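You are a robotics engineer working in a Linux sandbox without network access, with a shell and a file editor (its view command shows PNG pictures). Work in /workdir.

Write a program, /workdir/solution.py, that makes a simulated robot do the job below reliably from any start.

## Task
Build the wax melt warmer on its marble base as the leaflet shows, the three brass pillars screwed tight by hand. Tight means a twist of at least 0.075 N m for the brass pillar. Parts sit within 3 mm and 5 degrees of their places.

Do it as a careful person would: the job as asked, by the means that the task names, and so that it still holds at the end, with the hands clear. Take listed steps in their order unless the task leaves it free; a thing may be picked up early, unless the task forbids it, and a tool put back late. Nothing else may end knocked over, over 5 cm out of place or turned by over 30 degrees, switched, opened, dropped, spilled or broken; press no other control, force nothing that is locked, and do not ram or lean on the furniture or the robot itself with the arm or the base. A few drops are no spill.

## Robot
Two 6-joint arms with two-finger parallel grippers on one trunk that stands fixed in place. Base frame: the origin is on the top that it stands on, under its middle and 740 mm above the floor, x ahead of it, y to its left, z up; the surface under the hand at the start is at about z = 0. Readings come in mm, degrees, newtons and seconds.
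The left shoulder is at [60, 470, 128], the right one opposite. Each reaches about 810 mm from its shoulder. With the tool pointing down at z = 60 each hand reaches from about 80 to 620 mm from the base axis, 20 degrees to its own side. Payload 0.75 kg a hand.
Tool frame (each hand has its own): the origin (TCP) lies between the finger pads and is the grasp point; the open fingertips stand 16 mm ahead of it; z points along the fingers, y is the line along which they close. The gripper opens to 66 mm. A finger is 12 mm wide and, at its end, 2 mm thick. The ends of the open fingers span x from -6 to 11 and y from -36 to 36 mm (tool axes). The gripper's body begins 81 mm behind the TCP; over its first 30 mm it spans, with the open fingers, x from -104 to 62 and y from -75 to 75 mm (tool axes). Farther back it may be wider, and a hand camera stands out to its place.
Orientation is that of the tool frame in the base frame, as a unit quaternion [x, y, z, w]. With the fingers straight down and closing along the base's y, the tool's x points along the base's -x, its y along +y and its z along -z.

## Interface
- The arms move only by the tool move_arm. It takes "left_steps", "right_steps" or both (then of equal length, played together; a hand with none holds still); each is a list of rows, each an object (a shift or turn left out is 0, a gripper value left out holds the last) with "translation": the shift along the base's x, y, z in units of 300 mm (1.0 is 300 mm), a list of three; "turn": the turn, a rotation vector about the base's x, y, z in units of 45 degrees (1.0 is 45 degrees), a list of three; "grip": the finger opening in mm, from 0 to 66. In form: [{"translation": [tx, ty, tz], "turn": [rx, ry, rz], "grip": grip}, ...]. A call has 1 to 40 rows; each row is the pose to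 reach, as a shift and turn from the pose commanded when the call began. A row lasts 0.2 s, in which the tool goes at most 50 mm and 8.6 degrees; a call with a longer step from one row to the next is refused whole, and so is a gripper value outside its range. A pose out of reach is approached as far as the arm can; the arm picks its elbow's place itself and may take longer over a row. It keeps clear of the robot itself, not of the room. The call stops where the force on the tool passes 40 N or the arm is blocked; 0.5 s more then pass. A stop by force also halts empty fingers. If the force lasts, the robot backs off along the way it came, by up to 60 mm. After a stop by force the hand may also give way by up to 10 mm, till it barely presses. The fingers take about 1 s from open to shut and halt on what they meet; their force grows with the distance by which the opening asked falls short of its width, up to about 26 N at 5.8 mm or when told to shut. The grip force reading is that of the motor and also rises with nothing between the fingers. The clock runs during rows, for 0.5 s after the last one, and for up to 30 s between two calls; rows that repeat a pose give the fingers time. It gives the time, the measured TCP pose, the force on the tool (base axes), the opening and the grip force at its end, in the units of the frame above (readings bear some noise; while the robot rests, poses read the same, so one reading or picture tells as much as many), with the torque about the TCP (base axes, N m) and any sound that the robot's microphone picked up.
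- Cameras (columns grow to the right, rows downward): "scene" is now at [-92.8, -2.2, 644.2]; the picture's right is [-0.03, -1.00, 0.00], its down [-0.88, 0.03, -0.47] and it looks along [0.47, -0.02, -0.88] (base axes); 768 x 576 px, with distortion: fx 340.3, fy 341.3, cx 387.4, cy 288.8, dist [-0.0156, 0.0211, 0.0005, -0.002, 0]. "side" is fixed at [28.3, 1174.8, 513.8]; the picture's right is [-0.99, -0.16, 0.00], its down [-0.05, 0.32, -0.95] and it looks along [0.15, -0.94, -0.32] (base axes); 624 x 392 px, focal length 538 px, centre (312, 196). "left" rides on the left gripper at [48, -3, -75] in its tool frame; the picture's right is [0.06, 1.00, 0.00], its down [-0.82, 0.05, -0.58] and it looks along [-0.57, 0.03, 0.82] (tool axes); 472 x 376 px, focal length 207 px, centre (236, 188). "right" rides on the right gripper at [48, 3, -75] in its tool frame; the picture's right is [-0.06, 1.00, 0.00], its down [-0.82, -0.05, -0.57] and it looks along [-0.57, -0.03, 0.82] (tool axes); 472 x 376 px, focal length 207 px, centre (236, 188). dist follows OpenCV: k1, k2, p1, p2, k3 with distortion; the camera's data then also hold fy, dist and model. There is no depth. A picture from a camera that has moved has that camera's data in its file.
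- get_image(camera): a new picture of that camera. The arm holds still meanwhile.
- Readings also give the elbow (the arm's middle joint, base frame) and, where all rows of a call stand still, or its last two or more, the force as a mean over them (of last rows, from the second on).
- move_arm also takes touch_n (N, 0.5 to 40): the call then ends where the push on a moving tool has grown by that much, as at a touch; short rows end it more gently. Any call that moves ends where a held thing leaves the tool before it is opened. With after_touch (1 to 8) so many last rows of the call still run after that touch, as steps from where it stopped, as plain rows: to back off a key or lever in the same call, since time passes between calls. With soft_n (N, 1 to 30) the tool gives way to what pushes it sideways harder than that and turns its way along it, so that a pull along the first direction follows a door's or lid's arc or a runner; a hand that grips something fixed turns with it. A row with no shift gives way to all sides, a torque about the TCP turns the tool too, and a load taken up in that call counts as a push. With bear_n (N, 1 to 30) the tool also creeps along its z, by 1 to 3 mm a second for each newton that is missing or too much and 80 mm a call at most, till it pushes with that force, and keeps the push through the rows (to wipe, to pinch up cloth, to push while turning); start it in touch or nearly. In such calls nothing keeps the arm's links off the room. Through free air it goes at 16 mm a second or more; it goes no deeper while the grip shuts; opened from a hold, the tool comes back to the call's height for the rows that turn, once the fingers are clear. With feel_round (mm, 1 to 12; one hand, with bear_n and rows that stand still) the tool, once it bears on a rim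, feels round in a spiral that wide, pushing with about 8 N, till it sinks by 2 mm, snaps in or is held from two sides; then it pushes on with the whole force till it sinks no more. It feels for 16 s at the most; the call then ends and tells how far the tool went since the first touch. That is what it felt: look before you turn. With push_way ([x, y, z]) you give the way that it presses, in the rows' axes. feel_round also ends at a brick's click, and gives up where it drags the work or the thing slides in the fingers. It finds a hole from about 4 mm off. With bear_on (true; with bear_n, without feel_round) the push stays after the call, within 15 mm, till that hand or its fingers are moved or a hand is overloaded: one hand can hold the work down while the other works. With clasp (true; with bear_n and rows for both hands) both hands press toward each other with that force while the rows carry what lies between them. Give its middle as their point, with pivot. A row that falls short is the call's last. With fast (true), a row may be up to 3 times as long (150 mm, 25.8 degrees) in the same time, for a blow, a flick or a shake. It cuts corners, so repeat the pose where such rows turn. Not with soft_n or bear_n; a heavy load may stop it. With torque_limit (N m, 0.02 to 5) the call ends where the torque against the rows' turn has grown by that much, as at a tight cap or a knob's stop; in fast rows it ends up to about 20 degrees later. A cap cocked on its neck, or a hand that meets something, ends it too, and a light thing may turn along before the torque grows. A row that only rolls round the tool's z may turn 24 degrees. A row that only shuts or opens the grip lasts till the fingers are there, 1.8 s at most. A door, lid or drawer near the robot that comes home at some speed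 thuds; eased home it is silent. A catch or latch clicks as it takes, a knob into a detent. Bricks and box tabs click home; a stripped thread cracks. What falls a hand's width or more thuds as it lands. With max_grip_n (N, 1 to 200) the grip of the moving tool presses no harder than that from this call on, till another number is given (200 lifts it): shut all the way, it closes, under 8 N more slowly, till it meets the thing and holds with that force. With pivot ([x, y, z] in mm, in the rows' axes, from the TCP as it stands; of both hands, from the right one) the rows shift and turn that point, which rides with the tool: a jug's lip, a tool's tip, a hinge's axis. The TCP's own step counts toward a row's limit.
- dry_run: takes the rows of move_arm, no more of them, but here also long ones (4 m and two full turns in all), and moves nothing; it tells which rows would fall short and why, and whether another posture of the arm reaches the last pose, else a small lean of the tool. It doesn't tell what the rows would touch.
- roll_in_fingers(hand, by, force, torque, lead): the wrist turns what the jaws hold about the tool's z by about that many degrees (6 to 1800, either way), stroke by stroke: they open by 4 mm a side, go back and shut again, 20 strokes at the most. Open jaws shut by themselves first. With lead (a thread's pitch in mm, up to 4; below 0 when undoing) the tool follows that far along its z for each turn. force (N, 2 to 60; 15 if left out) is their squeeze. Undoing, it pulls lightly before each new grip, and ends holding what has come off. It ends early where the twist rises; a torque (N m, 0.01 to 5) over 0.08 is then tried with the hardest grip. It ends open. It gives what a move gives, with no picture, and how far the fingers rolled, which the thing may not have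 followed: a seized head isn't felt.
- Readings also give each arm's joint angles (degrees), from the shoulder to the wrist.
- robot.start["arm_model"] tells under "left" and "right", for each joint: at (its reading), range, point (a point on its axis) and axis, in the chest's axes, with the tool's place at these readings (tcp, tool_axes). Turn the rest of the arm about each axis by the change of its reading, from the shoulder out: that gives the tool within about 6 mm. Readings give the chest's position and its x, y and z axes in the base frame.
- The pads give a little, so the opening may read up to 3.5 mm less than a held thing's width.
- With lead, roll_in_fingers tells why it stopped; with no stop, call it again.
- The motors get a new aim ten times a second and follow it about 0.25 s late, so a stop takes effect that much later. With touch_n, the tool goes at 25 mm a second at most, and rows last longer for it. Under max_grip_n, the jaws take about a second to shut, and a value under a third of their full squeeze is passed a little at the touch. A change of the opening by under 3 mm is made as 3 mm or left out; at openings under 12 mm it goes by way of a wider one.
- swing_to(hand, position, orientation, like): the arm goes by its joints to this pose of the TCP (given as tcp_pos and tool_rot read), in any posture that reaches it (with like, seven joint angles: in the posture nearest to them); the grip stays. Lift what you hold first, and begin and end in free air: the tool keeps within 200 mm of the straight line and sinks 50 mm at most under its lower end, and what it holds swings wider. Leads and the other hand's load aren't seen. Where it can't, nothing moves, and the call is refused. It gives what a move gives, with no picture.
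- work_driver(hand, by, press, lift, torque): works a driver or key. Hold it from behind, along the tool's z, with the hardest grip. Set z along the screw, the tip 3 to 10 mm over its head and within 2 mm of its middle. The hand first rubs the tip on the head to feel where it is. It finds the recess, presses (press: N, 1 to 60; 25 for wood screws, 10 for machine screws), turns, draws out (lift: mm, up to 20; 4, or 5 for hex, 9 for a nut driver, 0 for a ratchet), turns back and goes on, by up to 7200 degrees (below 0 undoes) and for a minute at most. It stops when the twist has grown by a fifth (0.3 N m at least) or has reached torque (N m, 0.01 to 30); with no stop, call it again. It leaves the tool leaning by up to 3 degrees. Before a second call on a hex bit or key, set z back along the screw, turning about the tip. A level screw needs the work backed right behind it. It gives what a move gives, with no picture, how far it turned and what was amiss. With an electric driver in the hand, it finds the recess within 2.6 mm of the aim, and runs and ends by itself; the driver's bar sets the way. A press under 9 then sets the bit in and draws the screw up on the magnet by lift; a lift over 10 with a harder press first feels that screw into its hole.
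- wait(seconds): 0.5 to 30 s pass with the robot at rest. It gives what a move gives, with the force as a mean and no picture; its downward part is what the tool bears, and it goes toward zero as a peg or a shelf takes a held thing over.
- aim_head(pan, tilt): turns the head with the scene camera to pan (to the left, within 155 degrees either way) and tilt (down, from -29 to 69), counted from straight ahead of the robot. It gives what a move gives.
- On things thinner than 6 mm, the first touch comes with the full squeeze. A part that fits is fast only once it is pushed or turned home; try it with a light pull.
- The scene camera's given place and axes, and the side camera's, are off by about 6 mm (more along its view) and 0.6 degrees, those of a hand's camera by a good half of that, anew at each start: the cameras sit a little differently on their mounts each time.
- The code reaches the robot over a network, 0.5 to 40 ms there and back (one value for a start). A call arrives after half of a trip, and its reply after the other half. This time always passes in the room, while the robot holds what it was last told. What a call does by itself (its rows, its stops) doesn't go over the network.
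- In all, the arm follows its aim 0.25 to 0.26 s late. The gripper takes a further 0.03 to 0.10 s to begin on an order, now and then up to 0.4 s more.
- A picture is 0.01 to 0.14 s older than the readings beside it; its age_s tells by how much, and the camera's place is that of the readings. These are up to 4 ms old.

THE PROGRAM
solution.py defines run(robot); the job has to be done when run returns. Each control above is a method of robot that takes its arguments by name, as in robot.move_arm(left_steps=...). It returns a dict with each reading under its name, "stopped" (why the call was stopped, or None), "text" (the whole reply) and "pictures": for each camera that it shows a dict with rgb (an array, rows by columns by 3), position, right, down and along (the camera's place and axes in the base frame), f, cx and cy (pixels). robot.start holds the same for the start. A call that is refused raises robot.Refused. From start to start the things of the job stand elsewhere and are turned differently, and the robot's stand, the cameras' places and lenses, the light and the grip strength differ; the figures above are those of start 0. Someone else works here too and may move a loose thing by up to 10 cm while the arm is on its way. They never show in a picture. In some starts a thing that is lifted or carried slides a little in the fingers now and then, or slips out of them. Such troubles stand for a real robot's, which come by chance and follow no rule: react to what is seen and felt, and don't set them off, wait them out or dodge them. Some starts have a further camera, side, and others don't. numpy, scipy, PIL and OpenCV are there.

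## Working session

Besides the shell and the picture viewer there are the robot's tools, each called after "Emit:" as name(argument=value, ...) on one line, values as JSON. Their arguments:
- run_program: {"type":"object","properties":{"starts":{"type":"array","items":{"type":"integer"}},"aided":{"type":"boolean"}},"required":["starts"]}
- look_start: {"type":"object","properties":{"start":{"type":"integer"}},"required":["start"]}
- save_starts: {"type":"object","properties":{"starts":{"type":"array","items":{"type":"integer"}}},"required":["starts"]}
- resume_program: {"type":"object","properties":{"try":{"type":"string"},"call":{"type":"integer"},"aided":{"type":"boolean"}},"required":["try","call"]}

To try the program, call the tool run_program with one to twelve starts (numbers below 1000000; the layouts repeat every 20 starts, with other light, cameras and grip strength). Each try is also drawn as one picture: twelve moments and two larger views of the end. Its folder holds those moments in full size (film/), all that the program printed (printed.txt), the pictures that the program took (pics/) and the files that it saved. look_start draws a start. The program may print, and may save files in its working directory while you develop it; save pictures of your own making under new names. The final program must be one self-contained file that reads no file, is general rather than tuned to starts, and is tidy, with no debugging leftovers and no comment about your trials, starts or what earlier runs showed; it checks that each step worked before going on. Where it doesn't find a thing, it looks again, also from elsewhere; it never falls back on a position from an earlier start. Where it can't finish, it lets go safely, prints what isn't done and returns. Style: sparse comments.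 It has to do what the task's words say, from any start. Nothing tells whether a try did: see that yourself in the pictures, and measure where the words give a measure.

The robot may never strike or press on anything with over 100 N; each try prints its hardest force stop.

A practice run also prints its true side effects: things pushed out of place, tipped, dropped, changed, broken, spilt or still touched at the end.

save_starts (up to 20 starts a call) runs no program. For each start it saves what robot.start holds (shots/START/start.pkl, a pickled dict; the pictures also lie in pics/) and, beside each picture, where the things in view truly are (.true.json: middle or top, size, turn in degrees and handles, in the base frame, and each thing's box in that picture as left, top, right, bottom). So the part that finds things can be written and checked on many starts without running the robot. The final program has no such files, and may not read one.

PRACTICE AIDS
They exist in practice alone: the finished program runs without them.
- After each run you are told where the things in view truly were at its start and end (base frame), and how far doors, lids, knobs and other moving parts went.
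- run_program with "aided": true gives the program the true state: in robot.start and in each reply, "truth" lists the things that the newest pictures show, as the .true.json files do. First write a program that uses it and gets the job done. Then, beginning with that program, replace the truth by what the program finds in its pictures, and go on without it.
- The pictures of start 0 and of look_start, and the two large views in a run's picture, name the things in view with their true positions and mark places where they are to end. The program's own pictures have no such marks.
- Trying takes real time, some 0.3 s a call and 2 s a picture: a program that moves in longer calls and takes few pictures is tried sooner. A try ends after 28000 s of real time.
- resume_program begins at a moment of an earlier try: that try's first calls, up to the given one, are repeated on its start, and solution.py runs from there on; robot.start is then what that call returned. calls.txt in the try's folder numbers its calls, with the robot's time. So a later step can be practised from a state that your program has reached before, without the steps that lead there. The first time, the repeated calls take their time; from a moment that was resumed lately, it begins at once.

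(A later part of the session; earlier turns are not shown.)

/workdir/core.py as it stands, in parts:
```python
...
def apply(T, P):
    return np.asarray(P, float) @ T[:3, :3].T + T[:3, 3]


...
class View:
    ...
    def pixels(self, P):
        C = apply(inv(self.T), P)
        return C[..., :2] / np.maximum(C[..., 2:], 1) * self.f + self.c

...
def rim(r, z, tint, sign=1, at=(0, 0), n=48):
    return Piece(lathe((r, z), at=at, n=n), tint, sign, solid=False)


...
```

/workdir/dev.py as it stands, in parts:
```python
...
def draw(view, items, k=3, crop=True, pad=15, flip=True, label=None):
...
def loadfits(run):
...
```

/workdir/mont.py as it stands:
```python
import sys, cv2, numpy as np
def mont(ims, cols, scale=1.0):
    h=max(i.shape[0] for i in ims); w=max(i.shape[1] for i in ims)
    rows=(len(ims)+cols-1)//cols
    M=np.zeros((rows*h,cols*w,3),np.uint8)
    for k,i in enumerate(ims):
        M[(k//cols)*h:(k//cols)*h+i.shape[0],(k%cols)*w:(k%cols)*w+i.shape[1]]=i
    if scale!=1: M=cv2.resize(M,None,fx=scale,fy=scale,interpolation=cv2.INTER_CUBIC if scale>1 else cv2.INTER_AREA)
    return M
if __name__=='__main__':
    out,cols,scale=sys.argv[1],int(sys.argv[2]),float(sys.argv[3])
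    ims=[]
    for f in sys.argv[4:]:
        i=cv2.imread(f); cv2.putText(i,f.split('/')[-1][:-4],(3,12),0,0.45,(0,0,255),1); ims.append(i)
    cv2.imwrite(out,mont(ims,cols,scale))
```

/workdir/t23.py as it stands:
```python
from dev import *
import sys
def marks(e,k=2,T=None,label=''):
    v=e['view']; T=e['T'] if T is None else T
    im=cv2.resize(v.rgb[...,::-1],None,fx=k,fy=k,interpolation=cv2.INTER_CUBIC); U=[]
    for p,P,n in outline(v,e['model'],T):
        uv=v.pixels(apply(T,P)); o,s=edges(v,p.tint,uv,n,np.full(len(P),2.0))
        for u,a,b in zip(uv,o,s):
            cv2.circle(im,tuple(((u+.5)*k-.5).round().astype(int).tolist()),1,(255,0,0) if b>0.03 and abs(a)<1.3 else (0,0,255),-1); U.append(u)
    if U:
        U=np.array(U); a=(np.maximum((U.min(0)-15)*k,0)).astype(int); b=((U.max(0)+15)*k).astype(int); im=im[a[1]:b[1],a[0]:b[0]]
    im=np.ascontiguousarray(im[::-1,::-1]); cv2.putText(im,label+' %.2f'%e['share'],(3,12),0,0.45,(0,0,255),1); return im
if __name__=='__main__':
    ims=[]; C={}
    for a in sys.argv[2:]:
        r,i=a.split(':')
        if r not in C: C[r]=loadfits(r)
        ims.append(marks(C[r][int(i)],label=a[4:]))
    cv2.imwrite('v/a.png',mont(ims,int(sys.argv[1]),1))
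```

Emit:
run_program(starts=[34,10,11,13,14,15,16,17,19,40,41,42])

```text
start 34: the program ran to its end; ended at 784 s after 410 calls; force stops 0; side effects: none; picture: runs/029_start34/film.png
truly, at the start (base frame, mm): marble warmer base middle [318.0, -20.0, 15.0], turned -90.0 degrees; teal tealight holder middle [187.0, 15.0, 13.0], turned 93.0 degrees; red night light middle [119.0, 196.0, 11.0], turned -10.0 degrees; amber pane middle [284.0, 151.0, 48.0], turned -108.0 degrees; amber pane middle [331.0, 136.0, 48.0], turned -108.0 degrees; amber pane middle [379.0, 120.0, 48.0], turned -108.0 degrees; black top plate middle [274.0, -282.0, 9.0], turned -172.0 degrees; white melt dish middle [437.0, -1.0, 11.0], turned 6.0 degrees; purple wax melt middle [319.0, 360.0, 10.0], turned 11.0 degrees; brass pillar middle [171.0, -161.0, 59.0], turned -86.0 degrees; brass pillar middle [221.0, -157.0, 59.0], turned -86.0 degrees; brass pillar middle [271.0, -154.0, 59.0], turned -86.0 degrees; pane stand middle [331.0, 136.0, 12.0], turned -108.0 degrees; slim mould tube middle [418.0, -430.0, 50.0], turned -90.0 degrees; medium mould tube middle [323.0, -430.0, 40.0], turned -90.0 degrees; warmer leaflet middle [595.0, -8.0, 133.0], turned -89.0 degrees
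truly, at the end (base frame, mm): marble warmer base middle [301.0, -31.0, 15.0], turned -96.0 degrees; teal tealight holder middle [301.0, -32.0, 31.0], turned 71.0 degrees; amber pane middle [316.0, -65.0, 56.0], turned -156.0 degrees; amber pane middle [263.0, -27.0, 56.0], turned -96.0 degrees; amber pane middle [325.0, 0.0, 56.0], turned -37.0 degrees; black top plate middle [301.0, -30.0, 122.0], turned -96.0 degrees; white melt dish middle [301.0, -30.0, 135.0], turned 45.0 degrees; purple wax melt middle [301.0, -30.0, 145.0], turned -25.0 degrees; brass pillar middle [268.0, -76.0, 71.0], turned -100.0 degrees; brass pillar middle [279.0, 20.0, 71.0], turned -51.0 degrees; brass pillar middle [357.0, -37.0, 71.0], turned -66.0 degrees; medium mould tube middle [323.0, -430.0, 40.0], turned -90.0 degrees; wide mould tube middle [228.0, -430.0, 31.0], turned -90.0 degrees; slim mould tube middle [418.0, -430.0, 50.0], turned -90.0 degrees; red mould foot middle [323.0, -520.0, 10.0], turned -90.0 degrees; yellow mould foot middle [228.0, -520.0, 10.0], turned -90.0 degrees
  TROUBLE t529 c296 f117 the amber pane needs another grasp 10.9 [264.8 -32.7 138.1]
hol lig pil pil pil pan pan pan pan pla dis mel [1095, 1091, 1114]

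start 10: the program ran to its end; ended at 813 s after 440 calls; force stops 0; side effects: none; picture: runs/029_start10/film.png
truly, at the start (base frame, mm): marble warmer base middle [302.0, 63.0, 15.0], turned -87.0 degrees; teal tealight holder middle [237.0, 382.0, 13.0], turned 20.0 degrees; red night light middle [419.0, 144.0, 11.0], turned 150.0 degrees; amber pane middle [237.0, 220.0, 48.0], turned -56.0 degrees; amber pane middle [279.0, 248.0, 48.0], turned -56.0 degrees; amber pane middle [320.0, 277.0, 48.0], turned -56.0 degrees; black top plate middle [310.0, -186.0, 9.0], turned 99.0 degrees; white melt dish middle [473.0, -164.0, 11.0], turned 6.0 degrees; purple wax melt middle [413.0, 214.0, 10.0], turned -85.0 degrees; brass pillar middle [276.0, -65.0, 59.0], turned -89.0 degrees; brass pillar middle [326.0, -64.0, 59.0], turned -89.0 degrees; brass pillar middle [376.0, -63.0, 59.0], turned -89.0 degrees; slim mould tube middle [418.0, -330.0, 50.0], turned -90.0 degrees; pillar block middle [326.0, -64.0, 11.0], turned -89.0 degrees; medium mould tube middle [323.0, -330.0, 40.0], turned -90.0 degrees; pane stand middle [279.0, 248.0, 12.0], turned -56.0 degrees
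truly, at the end (base frame, mm): marble warmer base middle [300.0, 73.0, 15.0], turned -91.0 degrees; teal tealight holder middle [300.0, 73.0, 31.0], turned -11.0 degrees; red night light middle [300.0, 74.0, 48.0], turned 134.0 degrees; amber pane middle [319.0, 39.0, 56.0], turned 29.0 degrees; amber pane middle [261.0, 73.0, 56.0], turned -91.0 degrees; amber pane middle [320.0, 106.0, 56.0], turned -31.0 degrees; black top plate middle [300.0, 73.0, 122.0], turned 149.0 degrees; white melt dish middle [300.0, 74.0, 135.0], turned 32.0 degrees; purple wax melt middle [300.0, 72.0, 145.0], turned -117.0 degrees; brass pillar middle [356.0, 72.0, 71.0], turned -103.0 degrees; brass pillar middle [273.0, 122.0, 71.0], turned -88.0 degrees; brass pillar middle [271.0, 25.0, 71.0], turned -70.0 degrees; red mould foot middle [323.0, -420.0, 10.0], turned -90.0 degrees; yellow mould foot middle [228.0, -420.0, 10.0], turned -90.0 degrees; medium mould tube middle [323.0, -330.0, 40.0], turned -90.0 degrees; wide mould tube middle [228.0, -330.0, 31.0], turned -90.0 degrees
  SLID t652 c358 f144 amber pane [ 2.  -0.3 -2.8  0.  -0.  -0.2]
  SLID t667 c365 f148 amber pane [-5.6  0.2  1.1 -0.  -6.5 -0.1]
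hol lig pil pil pil pil pil pil pan pan pan pan pla dis mel [1132, 1209, 1112]

start 11: the program ran to its end; ended at 940 s after 447 calls; force stops 0; side effects: none; picture: runs/029_start11/film.png
truly, at the start (base frame, mm): marble warmer base middle [405.0, 27.0, 15.0], turned -79.0 degrees; teal tealight holder middle [582.0, 390.0, 13.0], turned -112.0 degrees; red night light middle [119.0, 302.0, 11.0], turned -25.0 degrees; amber pane middle [259.0, 212.0, 48.0], turned -98.0 degrees; amber pane middle [309.0, 206.0, 48.0], turned -98.0 degrees; amber pane middle [358.0, 199.0, 48.0], turned -98.0 degrees; black top plate middle [206.0, -134.0, 9.0], turned -112.0 degrees; white melt dish middle [446.0, -256.0, 11.0], turned 169.0 degrees; purple wax melt middle [486.0, 247.0, 10.0], turned 17.0 degrees; brass pillar middle [366.0, -141.0, 59.0], turned -90.0 degrees; brass pillar middle [416.0, -141.0, 59.0], turned -90.0 degrees; brass pillar middle [466.0, -141.0, 59.0], turned -90.0 degrees; pillar block middle [416.0, -141.0, 11.0], turned -90.0 degrees; pane stand middle [309.0, 206.0, 12.0], turned -98.0 degrees; medium mould tube middle [373.0, -380.0, 40.0], turned -90.0 degrees; wide mould tube middle [278.0, -380.0, 31.0], turned -90.0 degrees
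truly, at the end (base frame, mm): marble warmer base middle [405.0, 31.0, 15.0], turned -77.0 degrees; teal tealight holder middle [406.0, 30.0, 31.0], turned -144.0 degrees; red night light middle [406.0, 30.0, 48.0], turned 2.0 degrees; amber pane middle [432.0, 2.0, 56.0], turned -137.0 degrees; amber pane middle [417.0, 68.0, 56.0], turned -17.0 degrees; amber pane middle [368.0, 22.0, 56.0], turned -77.0 degrees; black top plate middle [406.0, 30.0, 122.0], turned -77.0 degrees; white melt dish middle [406.0, 30.0, 135.0], turned -163.0 degrees; purple wax melt middle [407.0, 31.0, 145.0], turned -1.0 degrees; brass pillar middle [460.0, 43.0, 71.0], turned -77.0 degrees; brass pillar middle [367.0, 72.0, 71.0], turned -76.0 degrees; brass pillar middle [389.0, -23.0, 71.0], turned -70.0 degrees; wide mould tube middle [278.0, -380.0, 31.0], turned -90.0 degrees; yellow mould foot middle [278.0, -470.0, 10.0], turned -90.0 degrees; medium mould tube middle [373.0, -380.0, 40.0], turned -90.0 degrees; red mould foot middle [373.0, -470.0, 10.0], turned -90.0 degrees
  TROUBLE t105 c32 f25 the teal holder has moved 65.9 [577.  378.4  70.4]
  TROUBLE t690 c328 f131 the amber pane needs another grasp 10.9 [372.5  14.1 135.4]
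  SLID t762 c356 f144 amber pane [ 2.3  0.2 -1.9 -0.2 -0.  -0. ]
hol lig pil pil pil pan pan pan pan pla dis mel [1085, 1109, 1115]

start 13: the program ran to its end; ended at 753 s after 409 calls; force stops 0; side effects: none; picture: runs/029_start13/film.png
truly, at the start (base frame, mm): marble warmer base middle [318.0, -36.0, 15.0], turned 175.0 degrees; teal tealight holder middle [410.0, 225.0, 13.0], turned 19.0 degrees; red night light middle [198.0, 166.0, 11.0], turned -6.0 degrees; amber pane middle [274.0, 114.0, 48.0], turned -92.0 degrees; amber pane middle [324.0, 112.0, 48.0], turned -92.0 degrees; amber pane middle [374.0, 110.0, 48.0], turned -92.0 degrees; black top plate middle [140.0, -228.0, 9.0], turned -141.0 degrees; white melt dish middle [397.0, -288.0, 11.0], turned 26.0 degrees; purple wax melt middle [436.0, 290.0, 10.0], turned 106.0 degrees; brass pillar middle [327.0, -194.0, 59.0], turned -79.0 degrees; brass pillar middle [376.0, -185.0, 59.0], turned -79.0 degrees; brass pillar middle [425.0, -175.0, 59.0], turned -79.0 degrees; pane stand middle [324.0, 112.0, 12.0], turned -92.0 degrees; warmer leaflet middle [599.0, -6.0, 133.0], turned -90.0 degrees; medium mould tube middle [323.0, -430.0, 40.0], turned -90.0 degrees; slim mould tube middle [418.0, -430.0, 50.0], turned -90.0 degrees
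truly, at the end (base frame, mm): marble warmer base middle [309.0, -46.0, 15.0], turned 175.0 degrees; teal tealight holder middle [308.0, -46.0, 31.0], turned 1.0 degrees; red night light middle [308.0, -46.0, 48.0], turned -1.0 degrees; amber pane middle [341.0, -68.0, 56.0], turned -125.0 degrees; amber pane middle [274.0, -63.0, 56.0], turned -65.0 degrees; amber pane middle [312.0, -7.0, 56.0], turned -5.0 degrees; black top plate middle [308.0, -46.0, 122.0], turned 175.0 degrees; white melt dish middle [308.0, -47.0, 135.0], turned 51.0 degrees; purple wax melt middle [307.0, -46.0, 145.0], turned 78.0 degrees; brass pillar middle [360.0, -23.0, 71.0], turned -61.0 degrees; brass pillar middle [304.0, -102.0, 71.0], turned -61.0 degrees; brass pillar middle [263.0, -14.0, 71.0], turned -46.0 degrees; medium mould tube middle [323.0, -430.0, 40.0], turned -90.0 degrees; wide mould tube middle [228.0, -430.0, 31.0], turned -90.0 degrees; slim mould tube middle [418.0, -430.0, 50.0], turned -90.0 degrees; red mould foot middle [323.0, -520.0, 10.0], turned -90.0 degrees
  SLID t518 c291 f115 amber pane [ 2.8  1.   6.  -0.5  0.   0.3]
  SLID t596 c325 f133 amber pane [ 0.1 -0.1  5.5  0.  -1.5  0.1]
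hol lig pil pil pil pan pan pan pla dis mel mel mel [1114, 1110, 1116]

start 14: the program ran to its end; ended at 916 s after 473 calls; force stops 0; side effects: none; picture: runs/029_start14/film.png
truly, at the start (base frame, mm): marble warmer base middle [318.0, -20.0, 15.0], turned -90.0 degrees; teal tealight holder middle [187.0, 15.0, 13.0], turned 93.0 degrees; red night light middle [119.0, 196.0, 11.0], turned -10.0 degrees; amber pane middle [284.0, 151.0, 48.0], turned -108.0 degrees; amber pane middle [331.0, 136.0, 48.0], turned -108.0 degrees; amber pane middle [379.0, 120.0, 48.0], turned -108.0 degrees; black top plate middle [274.0, -282.0, 9.0], turned -172.0 degrees; white melt dish middle [437.0, -1.0, 11.0], turned 6.0 degrees; purple wax melt middle [319.0, 360.0, 10.0], turned 11.0 degrees; brass pillar middle [171.0, -161.0, 59.0], turned -86.0 degrees; brass pillar middle [221.0, -157.0, 59.0], turned -86.0 degrees; brass pillar middle [271.0, -154.0, 59.0], turned -86.0 degrees; pane stand middle [331.0, 136.0, 12.0], turned -108.0 degrees; slim mould tube middle [418.0, -430.0, 50.0], turned -90.0 degrees; medium mould tube middle [323.0, -430.0, 40.0], turned -90.0 degrees; wide mould tube middle [228.0, -430.0, 31.0], turned -90.0 degrees
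truly, at the end (base frame, mm): marble warmer base middle [312.0, -14.0, 15.0], turned -93.0 degrees; teal tealight holder middle [312.0, -14.0, 31.0], turned 74.0 degrees; red night light middle [312.0, -13.0, 48.0], turned 46.0 degrees; amber pane middle [329.0, -48.0, 56.0], turned -153.0 degrees; amber pane middle [273.0, -12.0, 56.0], turned -93.0 degrees; amber pane middle [333.0, 19.0, 56.0], turned -33.0 degrees; black top plate middle [312.0, -13.0, 122.0], turned -93.0 degrees; white melt dish middle [313.0, -13.0, 135.0], turned -38.0 degrees; purple wax melt middle [312.0, -13.0, 145.0], turned -22.0 degrees; brass pillar middle [368.0, -17.0, 71.0], turned -77.0 degrees; brass pillar middle [281.0, -61.0, 71.0], turned -77.0 degrees; brass pillar middle [286.0, 36.0, 71.0], turned 97.0 degrees; medium mould tube middle [323.0, -430.0, 40.0], turned -90.0 degrees; wide mould tube middle [228.0, -430.0, 31.0], turned -90.0 degrees; slim mould tube middle [418.0, -430.0, 50.0], turned -90.0 degrees; red mould foot middle [323.0, -520.0, 10.0], turned -90.0 degrees
  SLID t238 c112 f77 brass pillar [-6.   0.2 -0.2  0.1 -5.2  0. ]
  TROUBLE t238 c112 f78 the brass pillar or its place has moved 13.0 [293.   21.7 118.9]
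  TROUBLE t594 c334 f147 the amber pane needs another grasp 10.8 [275.4 -14.7 135.9]
  TROUBLE t737 c395 f181 the top plate has moved 66.0 [ 283.1 -282.    58.1]
  TROUBLE t797 c419 f199 the melt dish is not where it was 65.8 [443.8   1.3  57.4]
  FOUND melt dish [429.4 -90.7   0. ] None
hol lig pil pil pil pil pil pil pil pil pan pan pan pan pla dis mel [1099, 1088, 1108]

start 15: the program ran to its end; ended at 707 s after 386 calls; force stops 0; side effects: none; picture: runs/029_start15/film.png
truly, at the start (base frame, mm): marble warmer base middle [361.0, -73.0, 15.0], turned -83.0 degrees; teal tealight holder middle [426.0, 228.0, 13.0], turned -151.0 degrees; red night light middle [485.0, -81.0, 11.0], turned 5.0 degrees; amber pane middle [246.0, 135.0, 48.0], turned -111.0 degrees; amber pane middle [293.0, 117.0, 48.0], turned -111.0 degrees; amber pane middle [340.0, 99.0, 48.0], turned -111.0 degrees; black top plate middle [157.0, -317.0, 9.0], turned -56.0 degrees; white melt dish middle [319.0, -343.0, 11.0], turned 88.0 degrees; purple wax melt middle [504.0, 280.0, 10.0], turned 171.0 degrees; brass pillar middle [384.0, -214.0, 59.0], turned -90.0 degrees; brass pillar middle [434.0, -214.0, 59.0], turned -90.0 degrees; brass pillar middle [484.0, -214.0, 59.0], turned -90.0 degrees; pane stand middle [293.0, 117.0, 12.0], turned -111.0 degrees; medium mould tube middle [373.0, -480.0, 40.0], turned -90.0 degrees; wide mould tube middle [278.0, -480.0, 31.0], turned -90.0 degrees; slim mould tube middle [468.0, -480.0, 50.0], turned -90.0 degrees
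truly, at the end (base frame, mm): marble warmer base middle [354.0, -77.0, 15.0], turned -82.0 degrees; teal tealight holder middle [354.0, -77.0, 31.0], turned 173.0 degrees; red night light middle [354.0, -76.0, 48.0], turned 13.0 degrees; amber pane middle [314.0, -83.0, 56.0], turned -82.0 degrees; amber pane middle [378.0, -108.0, 56.0], turned -142.0 degrees; amber pane middle [368.0, -42.0, 56.0], turned -22.0 degrees; black top plate middle [355.0, -77.0, 122.0], turned -82.0 degrees; white melt dish middle [355.0, -77.0, 135.0], turned 111.0 degrees; purple wax melt middle [354.0, -76.0, 145.0], turned 130.0 degrees; brass pillar middle [333.0, -129.0, 71.0], turned -82.0 degrees; brass pillar middle [319.0, -33.0, 71.0], turned -52.0 degrees; brass pillar middle [409.0, -69.0, 71.0], turned -67.0 degrees; wide mould tube middle [278.0, -480.0, 31.0], turned -90.0 degrees; medium mould tube middle [373.0, -480.0, 40.0], turned -90.0 degrees; yellow mould foot middle [278.0, -570.0, 10.0], turned -90.0 degrees; slim mould tube middle [468.0, -480.0, 50.0], turned -90.0 degrees
  SLID t118 c42 f33 teal holder [ 0.7  0.2  2.6  0.1  2.7 -0. ]
hol lig pil pil pil pan pan pan pla dis mel mel [1095, 1088, 1085]

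start 16: the program ran to its end; ended at 759 s after 401 calls; force stops 0; side effects: none; picture: runs/029_start16/film.png
truly, at the start (base frame, mm): marble warmer base middle [382.0, 97.0, 15.0], turned 1.0 degrees; teal tealight holder middle [190.0, 392.0, 13.0], turned -64.0 degrees; red night light middle [512.0, 457.0, 11.0], turned -161.0 degrees; amber pane middle [368.0, 270.0, 48.0], turned -89.0 degrees; amber pane middle [418.0, 271.0, 48.0], turned -89.0 degrees; amber pane middle [468.0, 271.0, 48.0], turned -89.0 degrees; black top plate middle [200.0, -184.0, 9.0], turned -7.0 degrees; white melt dish middle [434.0, -125.0, 11.0], turned -73.0 degrees; purple wax melt middle [458.0, 372.0, 10.0], turned 146.0 degrees; brass pillar middle [236.0, -62.0, 59.0], turned -86.0 degrees; brass pillar middle [286.0, -59.0, 59.0], turned -86.0 degrees; brass pillar middle [335.0, -55.0, 59.0], turned -86.0 degrees; pillar block middle [286.0, -59.0, 11.0], turned -86.0 degrees; medium mould tube middle [373.0, -330.0, 40.0], turned -90.0 degrees; pane stand middle [418.0, 271.0, 12.0], turned -89.0 degrees; wide mould tube middle [278.0, -330.0, 31.0], turned -90.0 degrees
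truly, at the end (base frame, mm): marble warmer base middle [383.0, 114.0, 15.0], turned 5.0 degrees; teal tealight holder middle [383.0, 114.0, 31.0], turned -75.0 degrees; red night light middle [383.0, 113.0, 48.0], turned 164.0 degrees; amber pane middle [347.0, 130.0, 56.0], turned -115.0 degrees; amber pane middle [385.0, 75.0, 56.0], turned 4.0 degrees; amber pane middle [414.0, 135.0, 56.0], turned -55.0 degrees; black top plate middle [382.0, 113.0, 122.0], turned 5.0 degrees; white melt dish middle [382.0, 113.0, 135.0], turned -48.0 degrees; purple wax melt middle [382.0, 113.0, 145.0], turned 105.0 degrees; brass pillar middle [433.0, 90.0, 71.0], turned -78.0 degrees; brass pillar middle [336.0, 82.0, 71.0], turned -97.0 degrees; brass pillar middle [378.0, 169.0, 71.0], turned -69.0 degrees; yellow mould foot middle [278.0, -420.0, 10.0], turned -90.0 degrees; red mould foot middle [373.0, -420.0, 10.0], turned -90.0 degrees; wide mould tube middle [278.0, -330.0, 31.0], turned -90.0 degrees; medium mould tube middle [373.0, -330.0, 40.0], turned -90.0 degrees
  SLID t421 c223 f101 brass pillar [ 3.1 -0.1 -2.   0.   3.1  0. ]
  SLID t572 c309 f127 amber pane [ 2.4 -0.2  7.7  0.3 -0.5 -0.2]
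  SLID t610 c327 f136 amber pane [ 2.6 -0.4  6.2  0.3  0.  -0.1]
hol lig pil pil pil pil pan pan pan pla dis mel [1116, 1109, 1133]

start 17: the program ran to its end; ended at 756 s after 395 calls; force stops 0; side effects: none; picture: runs/029_start17/film.png
truly, at the start (base frame, mm): marble warmer base middle [303.0, 45.0, 15.0], turned -83.0 degrees; teal tealight holder middle [467.0, 370.0, 13.0], turned 2.0 degrees; red night light middle [303.0, 358.0, 11.0], turned -118.0 degrees; amber pane middle [243.0, 197.0, 48.0], turned -62.0 degrees; amber pane middle [287.0, 220.0, 48.0], turned -62.0 degrees; amber pane middle [332.0, 244.0, 48.0], turned -62.0 degrees; black top plate middle [259.0, -245.0, 9.0], turned -75.0 degrees; white melt dish middle [400.0, -176.0, 11.0], turned 108.0 degrees; purple wax melt middle [413.0, 162.0, 10.0], turned -101.0 degrees; brass pillar middle [235.0, -93.0, 59.0], turned -83.0 degrees; brass pillar middle [285.0, -87.0, 59.0], turned -83.0 degrees; brass pillar middle [335.0, -80.0, 59.0], turned -83.0 degrees; pane stand middle [287.0, 220.0, 12.0], turned -62.0 degrees; pillar block middle [285.0, -87.0, 11.0], turned -83.0 degrees; warmer leaflet middle [586.0, 6.0, 133.0], turned -89.0 degrees; medium mould tube middle [323.0, -380.0, 40.0], turned -90.0 degrees
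truly, at the end (base frame, mm): marble warmer base middle [301.0, 45.0, 15.0], turned -81.0 degrees; teal tealight holder middle [301.0, 45.0, 31.0], turned -33.0 degrees; amber pane middle [326.0, 15.0, 56.0], turned -141.0 degrees; amber pane middle [315.0, 81.0, 56.0], turned -21.0 degrees; amber pane middle [260.0, 40.0, 56.0], turned -81.0 degrees; black top plate middle [301.0, 45.0, 122.0], turned -81.0 degrees; white melt dish middle [301.0, 45.0, 135.0], turned 136.0 degrees; purple wax melt middle [301.0, 45.0, 145.0], turned -122.0 degrees; brass pillar middle [356.0, 54.0, 71.0], turned -81.0 degrees; brass pillar middle [265.0, 89.0, 71.0], turned -81.0 degrees; brass pillar middle [280.0, -7.0, 71.0], turned -97.0 degrees; medium mould tube middle [323.0, -380.0, 40.0], turned -90.0 degrees; red mould foot middle [323.0, -470.0, 10.0], turned -90.0 degrees; yellow mould foot middle [228.0, -470.0, 10.0], turned -90.0 degrees; wide mould tube middle [228.0, -380.0, 31.0], turned -90.0 degrees; slim mould tube middle [418.0, -380.0, 50.0], turned -90.0 degrees
  TROUBLE t638 c337 f148 the top plate has moved 66.0 [ 267.7 -245.    56.8]
hol lig pil pil pil pan pan pan pla dis mel [1091, 1087, 1114]

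start 19: the program ran to its end; ended at 763 s after 403 calls; force stops 0; side effects: none; picture: runs/029_start19/film.png
truly, at the start (base frame, mm): marble warmer base middle [344.0, 85.0, 15.0], turned -101.0 degrees; teal tealight holder middle [124.0, 233.0, 13.0], turned -59.0 degrees; red night light middle [205.0, 34.0, 11.0], turned 138.0 degrees; amber pane middle [306.0, 230.0, 48.0], turned -87.0 degrees; amber pane middle [356.0, 232.0, 48.0], turned -87.0 degrees; amber pane middle [406.0, 235.0, 48.0], turned -87.0 degrees; black top plate middle [287.0, -199.0, 9.0], turned -12.0 degrees; white melt dish middle [527.0, -234.0, 11.0], turned -177.0 degrees; purple wax melt middle [383.0, 452.0, 10.0], turned 161.0 degrees; brass pillar middle [270.0, -59.0, 59.0], turned -87.0 degrees; brass pillar middle [320.0, -56.0, 59.0], turned -87.0 degrees; brass pillar middle [369.0, -53.0, 59.0], turned -87.0 degrees; pillar block middle [320.0, -56.0, 11.0], turned -87.0 degrees; pane stand middle [356.0, 232.0, 12.0], turned -87.0 degrees; medium mould tube middle [323.0, -330.0, 40.0], turned -90.0 degrees; slim mould tube middle [418.0, -330.0, 50.0], turned -90.0 degrees
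truly, at the end (base frame, mm): marble warmer base middle [345.0, 98.0, 15.0], turned -100.0 degrees; teal tealight holder middle [345.0, 98.0, 31.0], turned -85.0 degrees; red night light middle [346.0, 98.0, 48.0], turned 162.0 degrees; amber pane middle [358.0, 60.0, 56.0], turned 20.0 degrees; amber pane middle [306.0, 104.0, 56.0], turned -100.0 degrees; amber pane middle [370.0, 128.0, 56.0], turned -40.0 degrees; black top plate middle [344.0, 97.0, 122.0], turned 20.0 degrees; white melt dish middle [344.0, 97.0, 135.0], turned -137.0 degrees; purple wax melt middle [344.0, 97.0, 145.0], turned 106.0 degrees; brass pillar middle [325.0, 151.0, 71.0], turned -100.0 degrees; brass pillar middle [400.0, 89.0, 71.0], turned -113.0 degrees; brass pillar middle [309.0, 55.0, 71.0], turned -85.0 degrees; red mould foot middle [323.0, -420.0, 10.0], turned -90.0 degrees; yellow mould foot middle [228.0, -420.0, 10.0], turned -90.0 degrees; medium mould tube middle [323.0, -330.0, 40.0], turned -90.0 degrees; wide mould tube middle [228.0, -330.0, 31.0], turned -90.0 degrees
  SLID t120 c40 f28 teal holder [ 0.6  0.1  5.3  0.   1.2 -0. ]
  TROUBLE t135 c50 f38 the night light is not where it was 56.9 [200.   31.7  58.8]
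  FOUND night light [175.7 119.3   0. ] None
  SLID t541 c296 f119 amber pane [ 0.8 -0.3  5.   0.5 -0.5 -0.3]
hol lig pil pil pil pan pan pan pla dis mel [1099, 1108, 1094]

start 40: the program ran to its end; ended at 786 s after 406 calls; force stops 0; side effects: none; picture: runs/029_start40/film.png
truly, at the start (base frame, mm): marble warmer base middle [308.0, -23.0, 15.0], turned -100.0 degrees; teal tealight holder middle [176.0, 288.0, 13.0], turned 151.0 degrees; red night light middle [179.0, -16.0, 11.0], turned -87.0 degrees; amber pane middle [302.0, 141.0, 48.0], turned -72.0 degrees; amber pane middle [350.0, 157.0, 48.0], turned -72.0 degrees; amber pane middle [397.0, 173.0, 48.0], turned -72.0 degrees; black top plate middle [121.0, -243.0, 9.0], turned -70.0 degrees; white melt dish middle [482.0, -301.0, 11.0], turned -11.0 degrees; purple wax melt middle [301.0, 278.0, 10.0], turned 155.0 degrees; brass pillar middle [286.0, -165.0, 59.0], turned -84.0 degrees; brass pillar middle [336.0, -159.0, 59.0], turned -84.0 degrees; brass pillar middle [386.0, -154.0, 59.0], turned -84.0 degrees; pane stand middle [350.0, 157.0, 12.0], turned -72.0 degrees; pillar block middle [336.0, -159.0, 11.0], turned -84.0 degrees; warmer leaflet middle [578.0, 63.0, 133.0], turned -94.0 degrees; medium mould tube middle [323.0, -430.0, 40.0], turned -90.0 degrees
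truly, at the end (base frame, mm): marble warmer base middle [295.0, -27.0, 15.0], turned -102.0 degrees; red night light middle [294.0, -27.0, 48.0], turned -99.0 degrees; amber pane middle [306.0, -65.0, 56.0], turned -163.0 degrees; amber pane middle [257.0, -20.0, 56.0], turned -102.0 degrees; amber pane middle [321.0, 2.0, 56.0], turned -42.0 degrees; black top plate middle [294.0, -28.0, 122.0], turned 18.0 degrees; white melt dish middle [295.0, -28.0, 135.0], turned 42.0 degrees; purple wax melt middle [295.0, -28.0, 145.0], turned 127.0 degrees; brass pillar middle [278.0, 26.0, 71.0], turned -62.0 degrees; brass pillar middle [257.0, -69.0, 71.0], turned -62.0 degrees; brass pillar middle [349.0, -39.0, 71.0], turned -57.0 degrees; medium mould tube middle [323.0, -430.0, 40.0], turned -90.0 degrees; wide mould tube middle [228.0, -430.0, 31.0], turned -90.0 degrees; slim mould tube middle [418.0, -430.0, 50.0], turned -90.0 degrees; red mould foot middle [323.0, -520.0, 10.0], turned -90.0 degrees; yellow mould foot middle [228.0, -520.0, 10.0], turned -90.0 degrees
  SLID t397 c215 f94 brass pillar [-0.4  0.2 16.8 -0.3 -0.2 -0. ]
  TROUBLE t521 c289 f119 the amber pane needs another grasp 10.9 [261.6 -21.8 133.2]
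  TROUBLE t655 c344 f153 the top plate is not where it was 65.6 [ 123.8 -242.3   59.2]
  FOUND top plate [ 156.1 -193.5    0. ] None
hol lig pil pil pil pan pan pan pan pla dis mel [1120, 1109, 1163]

start 41: the program ran to its end; ended at 778 s after 411 calls; force stops 0; side effects: none; picture: runs/029_start41/film.png
truly, at the start (base frame, mm): marble warmer base middle [342.0, 120.0, 15.0], turned -88.0 degrees; teal tealight holder middle [336.0, 390.0, 13.0], turned -98.0 degrees; red night light middle [228.0, 211.0, 11.0], turned 175.0 degrees; amber pane middle [306.0, 280.0, 48.0], turned -95.0 degrees; amber pane middle [356.0, 275.0, 48.0], turned -95.0 degrees; amber pane middle [406.0, 271.0, 48.0], turned -95.0 degrees; black top plate middle [402.0, -145.0, 9.0], turned 56.0 degrees; white melt dish middle [484.0, 114.0, 11.0], turned 124.0 degrees; purple wax melt middle [489.0, 210.0, 10.0], turned -167.0 degrees; brass pillar middle [376.0, 8.0, 59.0], turned -98.0 degrees; brass pillar middle [425.0, 1.0, 59.0], turned -98.0 degrees; brass pillar middle [475.0, -6.0, 59.0], turned -98.0 degrees; pane stand middle [356.0, 275.0, 12.0], turned -95.0 degrees; pillar block middle [425.0, 1.0, 11.0], turned -98.0 degrees; wide mould tube middle [278.0, -280.0, 31.0], turned -90.0 degrees; medium mould tube middle [373.0, -280.0, 40.0], turned -90.0 degrees
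truly, at the end (base frame, mm): marble warmer base middle [341.0, 130.0, 15.0], turned -88.0 degrees; teal tealight holder middle [341.0, 130.0, 31.0], turned -96.0 degrees; red night light middle [342.0, 129.0, 48.0], turned 148.0 degrees; amber pane middle [361.0, 97.0, 56.0], turned 31.0 degrees; amber pane middle [302.0, 128.0, 56.0], turned -88.0 degrees; amber pane middle [360.0, 164.0, 56.0], turned -28.0 degrees; black top plate middle [342.0, 130.0, 122.0], turned 152.0 degrees; white melt dish middle [342.0, 130.0, 135.0], turned -146.0 degrees; purple wax melt middle [341.0, 130.0, 145.0], turned 165.0 degrees; brass pillar middle [314.0, 81.0, 71.0], turned -118.0 degrees; brass pillar middle [397.0, 132.0, 71.0], turned -102.0 degrees; brass pillar middle [312.0, 178.0, 71.0], turned -104.0 degrees; yellow mould foot middle [278.0, -370.0, 10.0], turned -90.0 degrees; red mould foot middle [373.0, -370.0, 10.0], turned -90.0 degrees; wide mould tube middle [278.0, -280.0, 31.0], turned -90.0 degrees; medium mould tube middle [373.0, -280.0, 40.0], turned -90.0 degrees
  SLID t152 c55 f41 night light [ 0.9 -0.3  3.7  0.1  0.4 -0. ]
  SLID t192 c81 f60 brass pillar [ 5.1 -0.1 -1.2 -0.1  4.3  0. ]
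  TROUBLE t640 c345 f154 the top plate has moved 65.9 [ 393.5 -154.    56.3]
  TROUBLE t697 c368 f172 the melt dish has moved 65.9 [482.7 108.5  64.8]
hol lig pil pil pil pil pil pil pan pan pan pla dis mel mel [1084, 1114, 1099]

start 42: the program ran to its end; ended at 866 s after 480 calls; force stops 0; side effects: none; picture: runs/029_start42/film.png
truly, at the start (base frame, mm): marble warmer base middle [360.0, -58.0, 15.0], turned -178.0 degrees; teal tealight holder middle [195.0, 305.0, 13.0], turned -130.0 degrees; red night light middle [417.0, 195.0, 11.0], turned -94.0 degrees; amber pane middle [235.0, 109.0, 48.0], turned -101.0 degrees; amber pane middle [284.0, 99.0, 48.0], turned -101.0 degrees; amber pane middle [333.0, 90.0, 48.0], turned -101.0 degrees; black top plate middle [291.0, -355.0, 9.0], turned -83.0 degrees; white melt dish middle [459.0, -275.0, 11.0], turned 163.0 degrees; purple wax melt middle [467.0, 287.0, 10.0], turned 132.0 degrees; brass pillar middle [284.0, -172.0, 59.0], turned -96.0 degrees; brass pillar middle [333.0, -177.0, 59.0], turned -96.0 degrees; brass pillar middle [383.0, -182.0, 59.0], turned -96.0 degrees; slim mould tube middle [468.0, -480.0, 50.0], turned -90.0 degrees; pane stand middle [284.0, 99.0, 12.0], turned -101.0 degrees; medium mould tube middle [373.0, -480.0, 40.0], turned -90.0 degrees; wide mould tube middle [278.0, -480.0, 31.0], turned -90.0 degrees
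truly, at the end (base frame, mm): marble warmer base middle [360.0, -68.0, 15.0], turned 177.0 degrees; teal tealight holder middle [361.0, -69.0, 31.0], turned 138.0 degrees; red night light middle [361.0, -69.0, 48.0], turned -112.0 degrees; amber pane middle [325.0, -86.0, 56.0], turned -63.0 degrees; amber pane middle [394.0, -89.0, 56.0], turned -123.0 degrees; amber pane middle [363.0, -29.0, 56.0], turned -3.0 degrees; black top plate middle [361.0, -69.0, 122.0], turned -63.0 degrees; white melt dish middle [361.0, -69.0, 135.0], turned -169.0 degrees; purple wax melt middle [361.0, -68.0, 145.0], turned 100.0 degrees; brass pillar middle [410.0, -43.0, 71.0], turned -78.0 degrees; brass pillar middle [358.0, -124.0, 71.0], turned -93.0 degrees; brass pillar middle [314.0, -38.0, 71.0], turned -62.0 degrees; wide mould tube middle [278.0, -480.0, 31.0], turned -90.0 degrees; medium mould tube middle [373.0, -480.0, 40.0], turned -90.0 degrees; yellow mould foot middle [278.0, -570.0, 10.0], turned -90.0 degrees; red mould foot middle [373.0, -570.0, 10.0], turned -90.0 degrees
  TROUBLE t171 c78 f58 the teal holder does not go in 45.1 [365.6 -57.5  48.6]
  TROUBLE t218 c114 f90 the teal holder does not go in 45.1 [364.8 -57.2  48.4]
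  TROUBLE t237 c127 f97 the teal holder needs another grasp 54.1 [200.  -41.3  67.4]
  SLID t264 c136 f103 teal holder [ 0.1 -0.2  5.5 -0.   3.  -0. ]
  SLID t735 c416 f207 amber pane [-0.  -0.   7.7  0.1 -3.  -0.3]
  SLID t738 c418 f209 amber pane [-0.6 -0.6 -5.5  0.2  0.  -0.1]
hol hol hol hol hol hol hol hol hol hol hol hol hol hol hol hol lig pil pil pil pan pan pan pla dis mel [1107, 1095, 1094]
```

```bash
cd /workdir && ls runs/029_start42 | head -30; sed -n 1,175p runs/029_start42/log.txt | grep -v "^left\|^right\|^chest\|^head\|^time" | cut -c1-170 | sed -n 20,150p
```

```text
calls.txt
ck_1.pkl
ck_10.pkl
ck_11.pkl
ck_2.pkl
ck_3.pkl
ck_4.pkl
ck_5.pkl
ck_6.pkl
ck_7.pkl
ck_8.pkl
ck_9.pkl
film
film.png
fits.pkl.gz
log.txt
moves.pkl
pics
printed.txt
solution.py
      fit19 calibrate sight marble base 0.80 235 [ 0.2  0.6 -0.7 -0.1  0.   0.4]
      fit20 calibrate sight marble base 0.98 431 [ 0.3  0.1 -0.8  0.1  0.3  0. ]
      fit21 calibrate sight marble base 0.98 431 [ 0.3  0.1 -0.8  0.1  0.3  0. ]
[array([ 1.7, -0.3,  1. , -2.9, -0.6,  1. ]), array([-0.9,  0.3, -0.6,  2.4, -0.5, -3.3])] [17.9  2.3  0. ] []
CK 1 30
      fit22 track sight teal holder 0.98 87 [ 0.9  0.2 -0.9  0.   0.  -0. ]
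      fit23 track sight teal holder 0.98 87 [ 1.6 -0.5 -0.9  0.1  0.  -0. ]
      fit24 track sight teal holder 0.98 87 [-0.5 -1.5 -0.9  0.1  0.  -0. ]
      fit25 track sight teal holder 0.98 83 [ 0.   0.3 -0.9  0.1  0.1 -0. ]
 pick t113 c39 f26 l teal holder tilt 15 open 45.1 [ 0.   0.1 -0.3 -0.   0.1  0.4]
      fit26 in_hand refit teal holder 0.61 60 [ 0.6  0.3 -0.3  0.   1.2  0. ]
      fit27 in_hand refit teal holder 0.46 44 [-0.3  0.7 -0.8  0.   2.9  0. ]
      fit28 in_hand refit teal holder 0.33 32 [-2.  -0.1 -3.8  0.  -0.4 -0. ]
      fit29 track sight marble base 0.82 327 [-0.5  0.3 -0.9  0.5  0.4 -0.5]
      fit30 in_hand refit teal holder 0.76 75 [ 0.3 -0.1  0.2  0.   0.6 -0. ]
      fit31 in_hand refit teal holder 0.63 61 [-0.2  0.3 -2.9  0.   1.8  0. ]
      fit32 in_hand refit teal holder 0.34 35 [ 0.2 -0.4 -6.9 -0.  -0.9 -0. ]
      fit33 track sight marble base 0.80 336 [-0.2  0.1 -1.3  0.4 -0.1 -0.1]
   down (0, 0) -3 [-0.   0.3  3.5  0.  -0.   0. ] [-1.7, 4.2, 14.8]
   down (0, 0) -7 [ 0.1  0.3  3.4 -0.1 -0.2  0.1] [-3.3, 5.6, 17.2]
      fit34 in_hand refit teal holder 0.78 77 [ 0.6 -0.  -0.2  0.1  0.8 -0. ]
      fit35 in_hand refit teal holder 0.64 62 [ 1.2  0.3 -3.7 -0.1  3.8  0. ]
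      fit36 in_hand refit teal holder 0.33 34 [-2.7 -0.4 -3.8  0.  -6.  -0. ]
      fit37 track sight marble base 0.82 341 [-0.1  0.  -1.2  0.3 -0.1  0.1]
   down (0, 0) -3 [ 1.3 -2.2  4.9 -0.7 -0.6 -0.2] [0.4, -1.3, 10.3]
      fit38 in_hand refit teal holder 0.77 76 [ 0.3 -0.1 -0.3  0.1  0.4 -0. ]
      fit39 in_hand refit teal holder 0.65 63 [ 0.6  0.3 -3.6 -0.1  3.   0. ]
      fit40 in_hand refit teal holder 0.32 32 [-2.7 -0.2 -4.5  0.  -4.6 -0. ]
      fit41 track sight marble base 0.80 340 [ 0.2  0.2 -1.3  0.4 -0.1  0.1]
   down (0, 0) -3 [ 1.8 -2.6  5.2 -0.8 -0.6 -0.2] [1.7, -2.9, 12.7]
      fit42 in_hand refit teal holder 0.80 79 [-0.   0.  -0.1  0.  -0.1 -0. ]
      fit43 in_hand refit teal holder 0.71 69 [ 0.4  0.2 -3.6 -0.1  2.8  0. ]
      fit44 in_hand refit teal holder 0.33 33 [-3.1 -0.4 -4.2  0.  -5.1 -0. ]
      fit45 track sight marble base 0.85 363 [-0.1 -0.  -1.4  0.3 -0.1  0. ]
   down (0, 1.5) -3 [-0.   0.6  4.2 -0.2 -0.2 -0.2] [-2.7, 2.4, 15.4]
   down (0, 1.5) -7 [-0.2  0.5  4.  -0.3 -0.3 -0.2] [-3.6, 4.7, 17.0]
      fit46 in_hand refit teal holder 0.78 77 [ 0.2 -0.  -0.1  0.1  0.2 -0. ]
      fit47 in_hand refit teal holder 0.68 66 [ 0.4  0.2 -3.4 -0.1  2.8  0. ]
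      fit48 in_hand refit teal holder 0.34 34 [-3.1 -0.1 -4.   0.  -5.8 -0. ]
      fit49 track sight marble base 0.82 351 [-0.2 -0.1 -1.3  0.4 -0.2 -0.1]
   down (0, -1.5) -3 [ 1.2 -3.1  5.3 -0.4 -0.5 -0.1] [0.4, 1.5, 12.1]
      fit50 in_hand refit teal holder 0.75 74 [ 0.  -0.  -0.1  0.   0.  -0. ]
      fit51 in_hand refit teal holder 0.65 63 [ 0.3  0.2 -3.4 -0.1  2.6  0. ]
      fit52 in_hand refit teal holder 0.34 35 [-2.8  0.1 -4.5  0.  -5.5 -0. ]
      fit53 track sight marble base 0.80 342 [-0.2  0.1 -1.   0.4 -0.2 -0. ]
   down (1.5, 0) -3 [ 1.8 -1.2  4.8 -0.5 -0.3  0.1] [-3.5, 8.1, 4.9]
      fit54 in_hand refit teal holder 0.78 77 [ 0.  -0.  -0.1  0.  -0.  -0. ]
      fit55 in_hand refit teal holder 0.66 64 [ 0.2  0.3 -3.3 -0.   2.6  0. ]
      fit56 in_hand refit teal holder 0.36 37 [-2.4 -0.  -5.2  0.  -4.3 -0. ]
      fit57 track sight marble base 0.82 348 [ 0.2 -0.  -1.2  0.4 -0.1  0.1]
   down (-1.5, 0) -3 [ 0.1 -0.5  4.8 -0.  -0.3 -0.1] [-1.6, 3.1, 15.0]
  TROUBLE t171 c78 f58 the teal holder does not go in 45.1 [365.6 -57.5  48.6]
      fit58 in_hand refit teal holder 0.83 83 [ 0.7 -0.3 -0.8  0.1  0.8 -0. ]
      fit59 in_hand refit teal holder 0.64 62 [ 0.2  0.2 -3.3 -0.1  2.6  0. ]
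      fit60 in_hand refit teal holder 0.31 31 [-3.  -0.2 -4.3  0.  -4.7 -0. ]
      fit61 track sight marble base 0.81 331 [ 0.2 -0.4 -1.4  0.4 -0.1 -0.2]
      fit62 in_hand refit teal holder 0.81 81 [ 0.1 -0.1 -0.2  0.1  0.1 -0. ]
      fit63 in_hand refit teal holder 0.63 61 [-0.6  0.5 -2.4 -0.   1.6  0. ]
      fit64 in_hand refit teal holder 0.31 31 [ 0.3  0.  -4.   0.  -0.  -0. ]
      fit65 track sight marble base 0.82 350 [-0.4  0.3 -1.4  0.4 -0.   0.1]
   down (0, 0) -3 [ 1.  -2.4  6.  -0.8 -0.5  0.2] [0.0, 1.9, 10.0]
      fit66 in_hand refit teal holder 0.85 85 [-0.6  0.   0.1  0.2 -0.9 -0. ]
      fit67 in_hand refit teal holder 0.76 74 [ 0.5  0.  -3.9  0.   2.9  0. ]
      fit68 in_hand refit teal holder 0.36 36 [-0.1 -0.1 -3.5  0.  -0.1 -0. ]
      fit69 track sight marble base 0.79 345 [ 0.1  0.  -1.4  0.4 -0.1 -0. ]
   down (0, 0) -3 [ 0.3 -0.4  5.8 -0.1 -0.1 -0.2] [-0.7, 4.2, 15.0]
      fit70 in_hand refit teal holder 0.83 83 [ 0.2 -0.1  0.1  0.1  0.3 -0.1]
      fit71 in_hand refit teal holder 0.72 71 [ 1.1  0.  -3.8  0.   3.7 -0. ]
      fit72 in_hand refit teal holder 0.42 43 [-2.7 -0.3 -4.3  0.  -5.7 -0. ]
      fit73 track sight marble base 0.82 352 [ 0.1 -0.2 -1.2  0.3 -0.1 -0. ]
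   down (0, 0) -3 [ 0.1 -0.4  5.3 -0.3 -0.2 -0.3] [-1.9, 4.7, 14.6]
      fit74 in_hand refit teal holder 0.85 85 [ 0.2 -0.1 -0.2  0.1  0.2 -0. ]
      fit75 in_hand refit teal holder 0.69 68 [ 1.   0.  -4.1  0.   3.5  0. ]
      fit76 in_hand refit teal holder 0.42 44 [-2.3 -0.  -5.1  0.  -5.3 -0. ]
      fit77 track sight marble base 0.82 355 [ 0.   0.2 -1.4  0.4 -0.   0. ]
   down (0, 1.5) -3 [ 0.6 -0.2  5.6 -0.4 -0.5 -0. ] [-1.8, -0.2, 10.8]
      fit78 in_hand refit teal holder 0.85 85 [ 0.  -0.  -0.1  0.1 -0.  -0. ]
      fit79 in_hand refit teal holder 0.71 70 [ 0.8  0.  -3.8  0.   3.3  0. ]
      fit80 in_hand refit teal holder 0.35 36 [-2.2 -0.  -5.2  0.  -4.4 -0. ]
      fit81 track sight marble base 0.86 370 [-0.1 -0.1 -1.5  0.3 -0.   0.2]
   down (0, -1.5) -3 [ 2.2 -4.1  6.8 -0.6 -0.5  0.1] [0.3, -0.4, 14.7]
      fit82 in_hand refit teal holder 0.82 82 [-0.  -0.  -0.1  0.1 -0.1 -0. ]
      fit83 in_hand refit teal holder 0.68 67 [ 0.8  0.  -3.8  0.   3.3  0. ]
      fit84 in_hand refit teal holder 0.29 29 [-0.8 -0.2 -1.7 -0.  -2.7 -0. ]
      fit85 track sight marble base 0.86 370 [ 0.1 -0.1 -1.4  0.2 -0.   0. ]
   down (1.5, 0) -3 [ 3.7 -1.4  6.4 -0.4 -0.6  0.1] [-1.8, 1.0, 12.1]
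      fit86 in_hand refit teal holder 0.87 87 [ 0.  -0.   0.1  0.1  0.1 -0. ]
      fit87 in_hand refit teal holder 0.72 71 [ 0.8  0.  -3.7 -0.1  3.4  0. ]
      fit88 in_hand refit teal holder 0.31 32 [-2.4 -0.  -4.8  0.  -5.  -0. ]
      fit89 track sight marble base 0.80 344 [-0.2  0.2 -1.4  0.4 -0.  -0.2]
   down (-1.5, 0) -3 [-1.2 -0.1  5.6 -0.  -0.4 -0.4] [0.0, 2.6, 14.2]
  TROUBLE t218 c114 f90 the teal holder does not go in 45.1 [364.8 -57.2  48.4]
      fit90 in_hand refit teal holder 0.92 92 [-0.3  0.2  0.2 -0.3 -0.4  0.1]
      fit91 in_hand refit teal holder 0.68 66 [-0.4 -0.1 -2.6 -0.   2.  -0. ]
      fit92 in_hand refit teal holder 0.23 22 [-0.1 -0.1 -0.1 -0.  -0.2 -0. ]
      fit93 in_hand refit teal holder 0.92 92 [ 0.1  0.1  0.  -0.2  0.1  0.1]
      fit94 in_hand refit teal holder 0.68 66 [-0.5 -0.2 -2.4  0.1  1.9 -0. ]
      fit95 in_hand refit teal holder 0.18 18 [-0.2 -0.1 -3.  -0.  -0.2 -0. ]
   down (0, 0) 0 [ 0.6  0.1  2.2 -0.1 -0.4  0.2] [0.9, -0.6, 7.3]
   down (0, 0) -2 [ 0.8 -0.2  2.2 -0.3 -0.4  0.2] [0.2, 5.2, 3.1]
 place t234 c124 f96 teal holder
      fit96 seated sight teal holder 1.00 83 [ 0.4 -2.2 -0.2  1.7 -0.4 -0. ]
 seated True teal holder 1.00 [ 0.4 -2.2 -0.2  1.7 -0.4 -0. ]
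  TROUBLE t237 c127 f97 the teal holder needs another grasp 54.1 [200.  -41.3  67.4]
```

```bash
cd /workdir && cat > t50.py <<'EOF'
from dev import *
import sys
from t23 import marks
F=loadfits(sys.argv[1]); idx=[int(a) for a in sys.argv[3:]]
cv2.imwrite('v/a.png',mont([draw(F[i]['view'],[(F[i]['model'],F[i]['T'])],k=2,crop=True,pad=45,label=f"{i} {F[i]['share']:.2f}") for i in idx],int(sys.argv[2]),1))
EOF
python3 t50.py 029_start42 3 26 30 34 35 86 90
```

```text
(no output)
```

View /workdir/v/a.png

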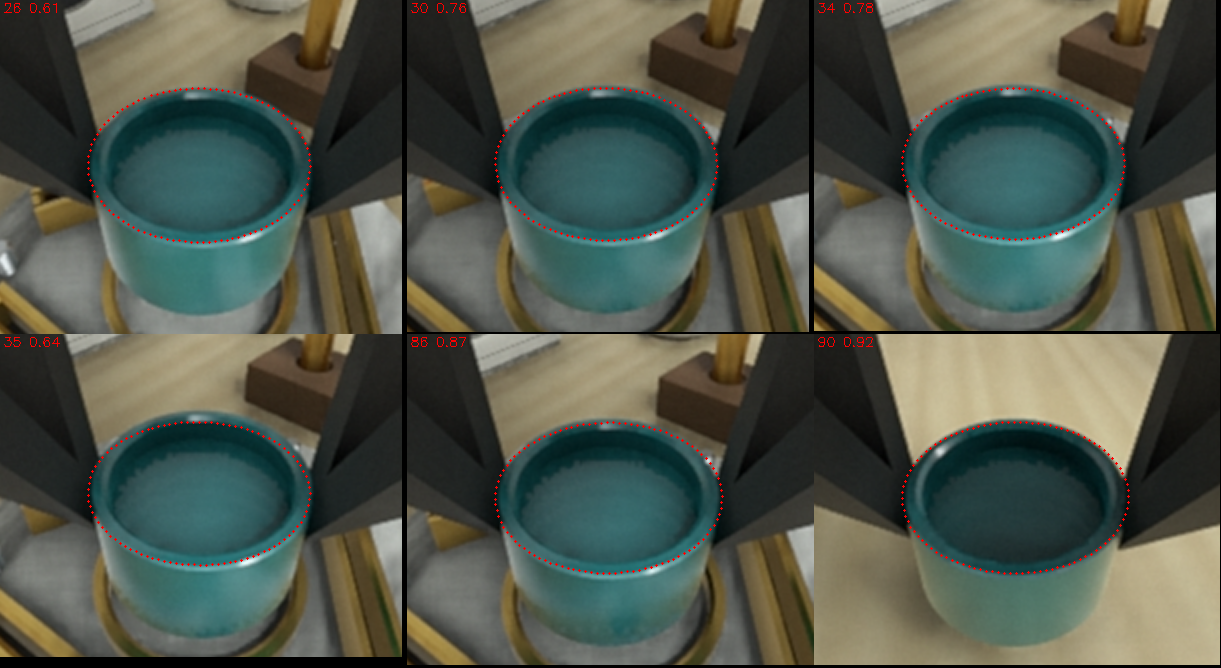

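```bash
cd /workdir && cat > t51.py <<'EOF'
from dev import *
import sys
F=loadfits(sys.argv[1])
CYL=[rim(22.5,26,'teal'),rim(23,0,'teal')]
ims=[]
for a in sys.argv[3:]:
    i,j=map(int,a.split(','))
    v=F[i]['view']
    ims.append(draw(v,[(CYL,F[i]['T']),(F[j]['model'],F[j]['T'])],k=3,crop=False,label=a)[:, :])
    U=v.pixels(apply(F[i]['T'],CYL[0].P)); c=U.mean(0)*3; H,W=ims[-1].shape[:2]; cx,cy=int(W-c[0]),int(H-c[1])
    ims[-1]=ims[-1][max(0,cy-140):cy+330,max(0,cx-230):cx+230]
cv2.imwrite('v/a.png',mont(ims,int(sys.argv[2]),1))
EOF
python3 t51.py 029_start42 3 26,29 30,33 34,37 42,45 62,65 86,89
```

```text
(no output)
```

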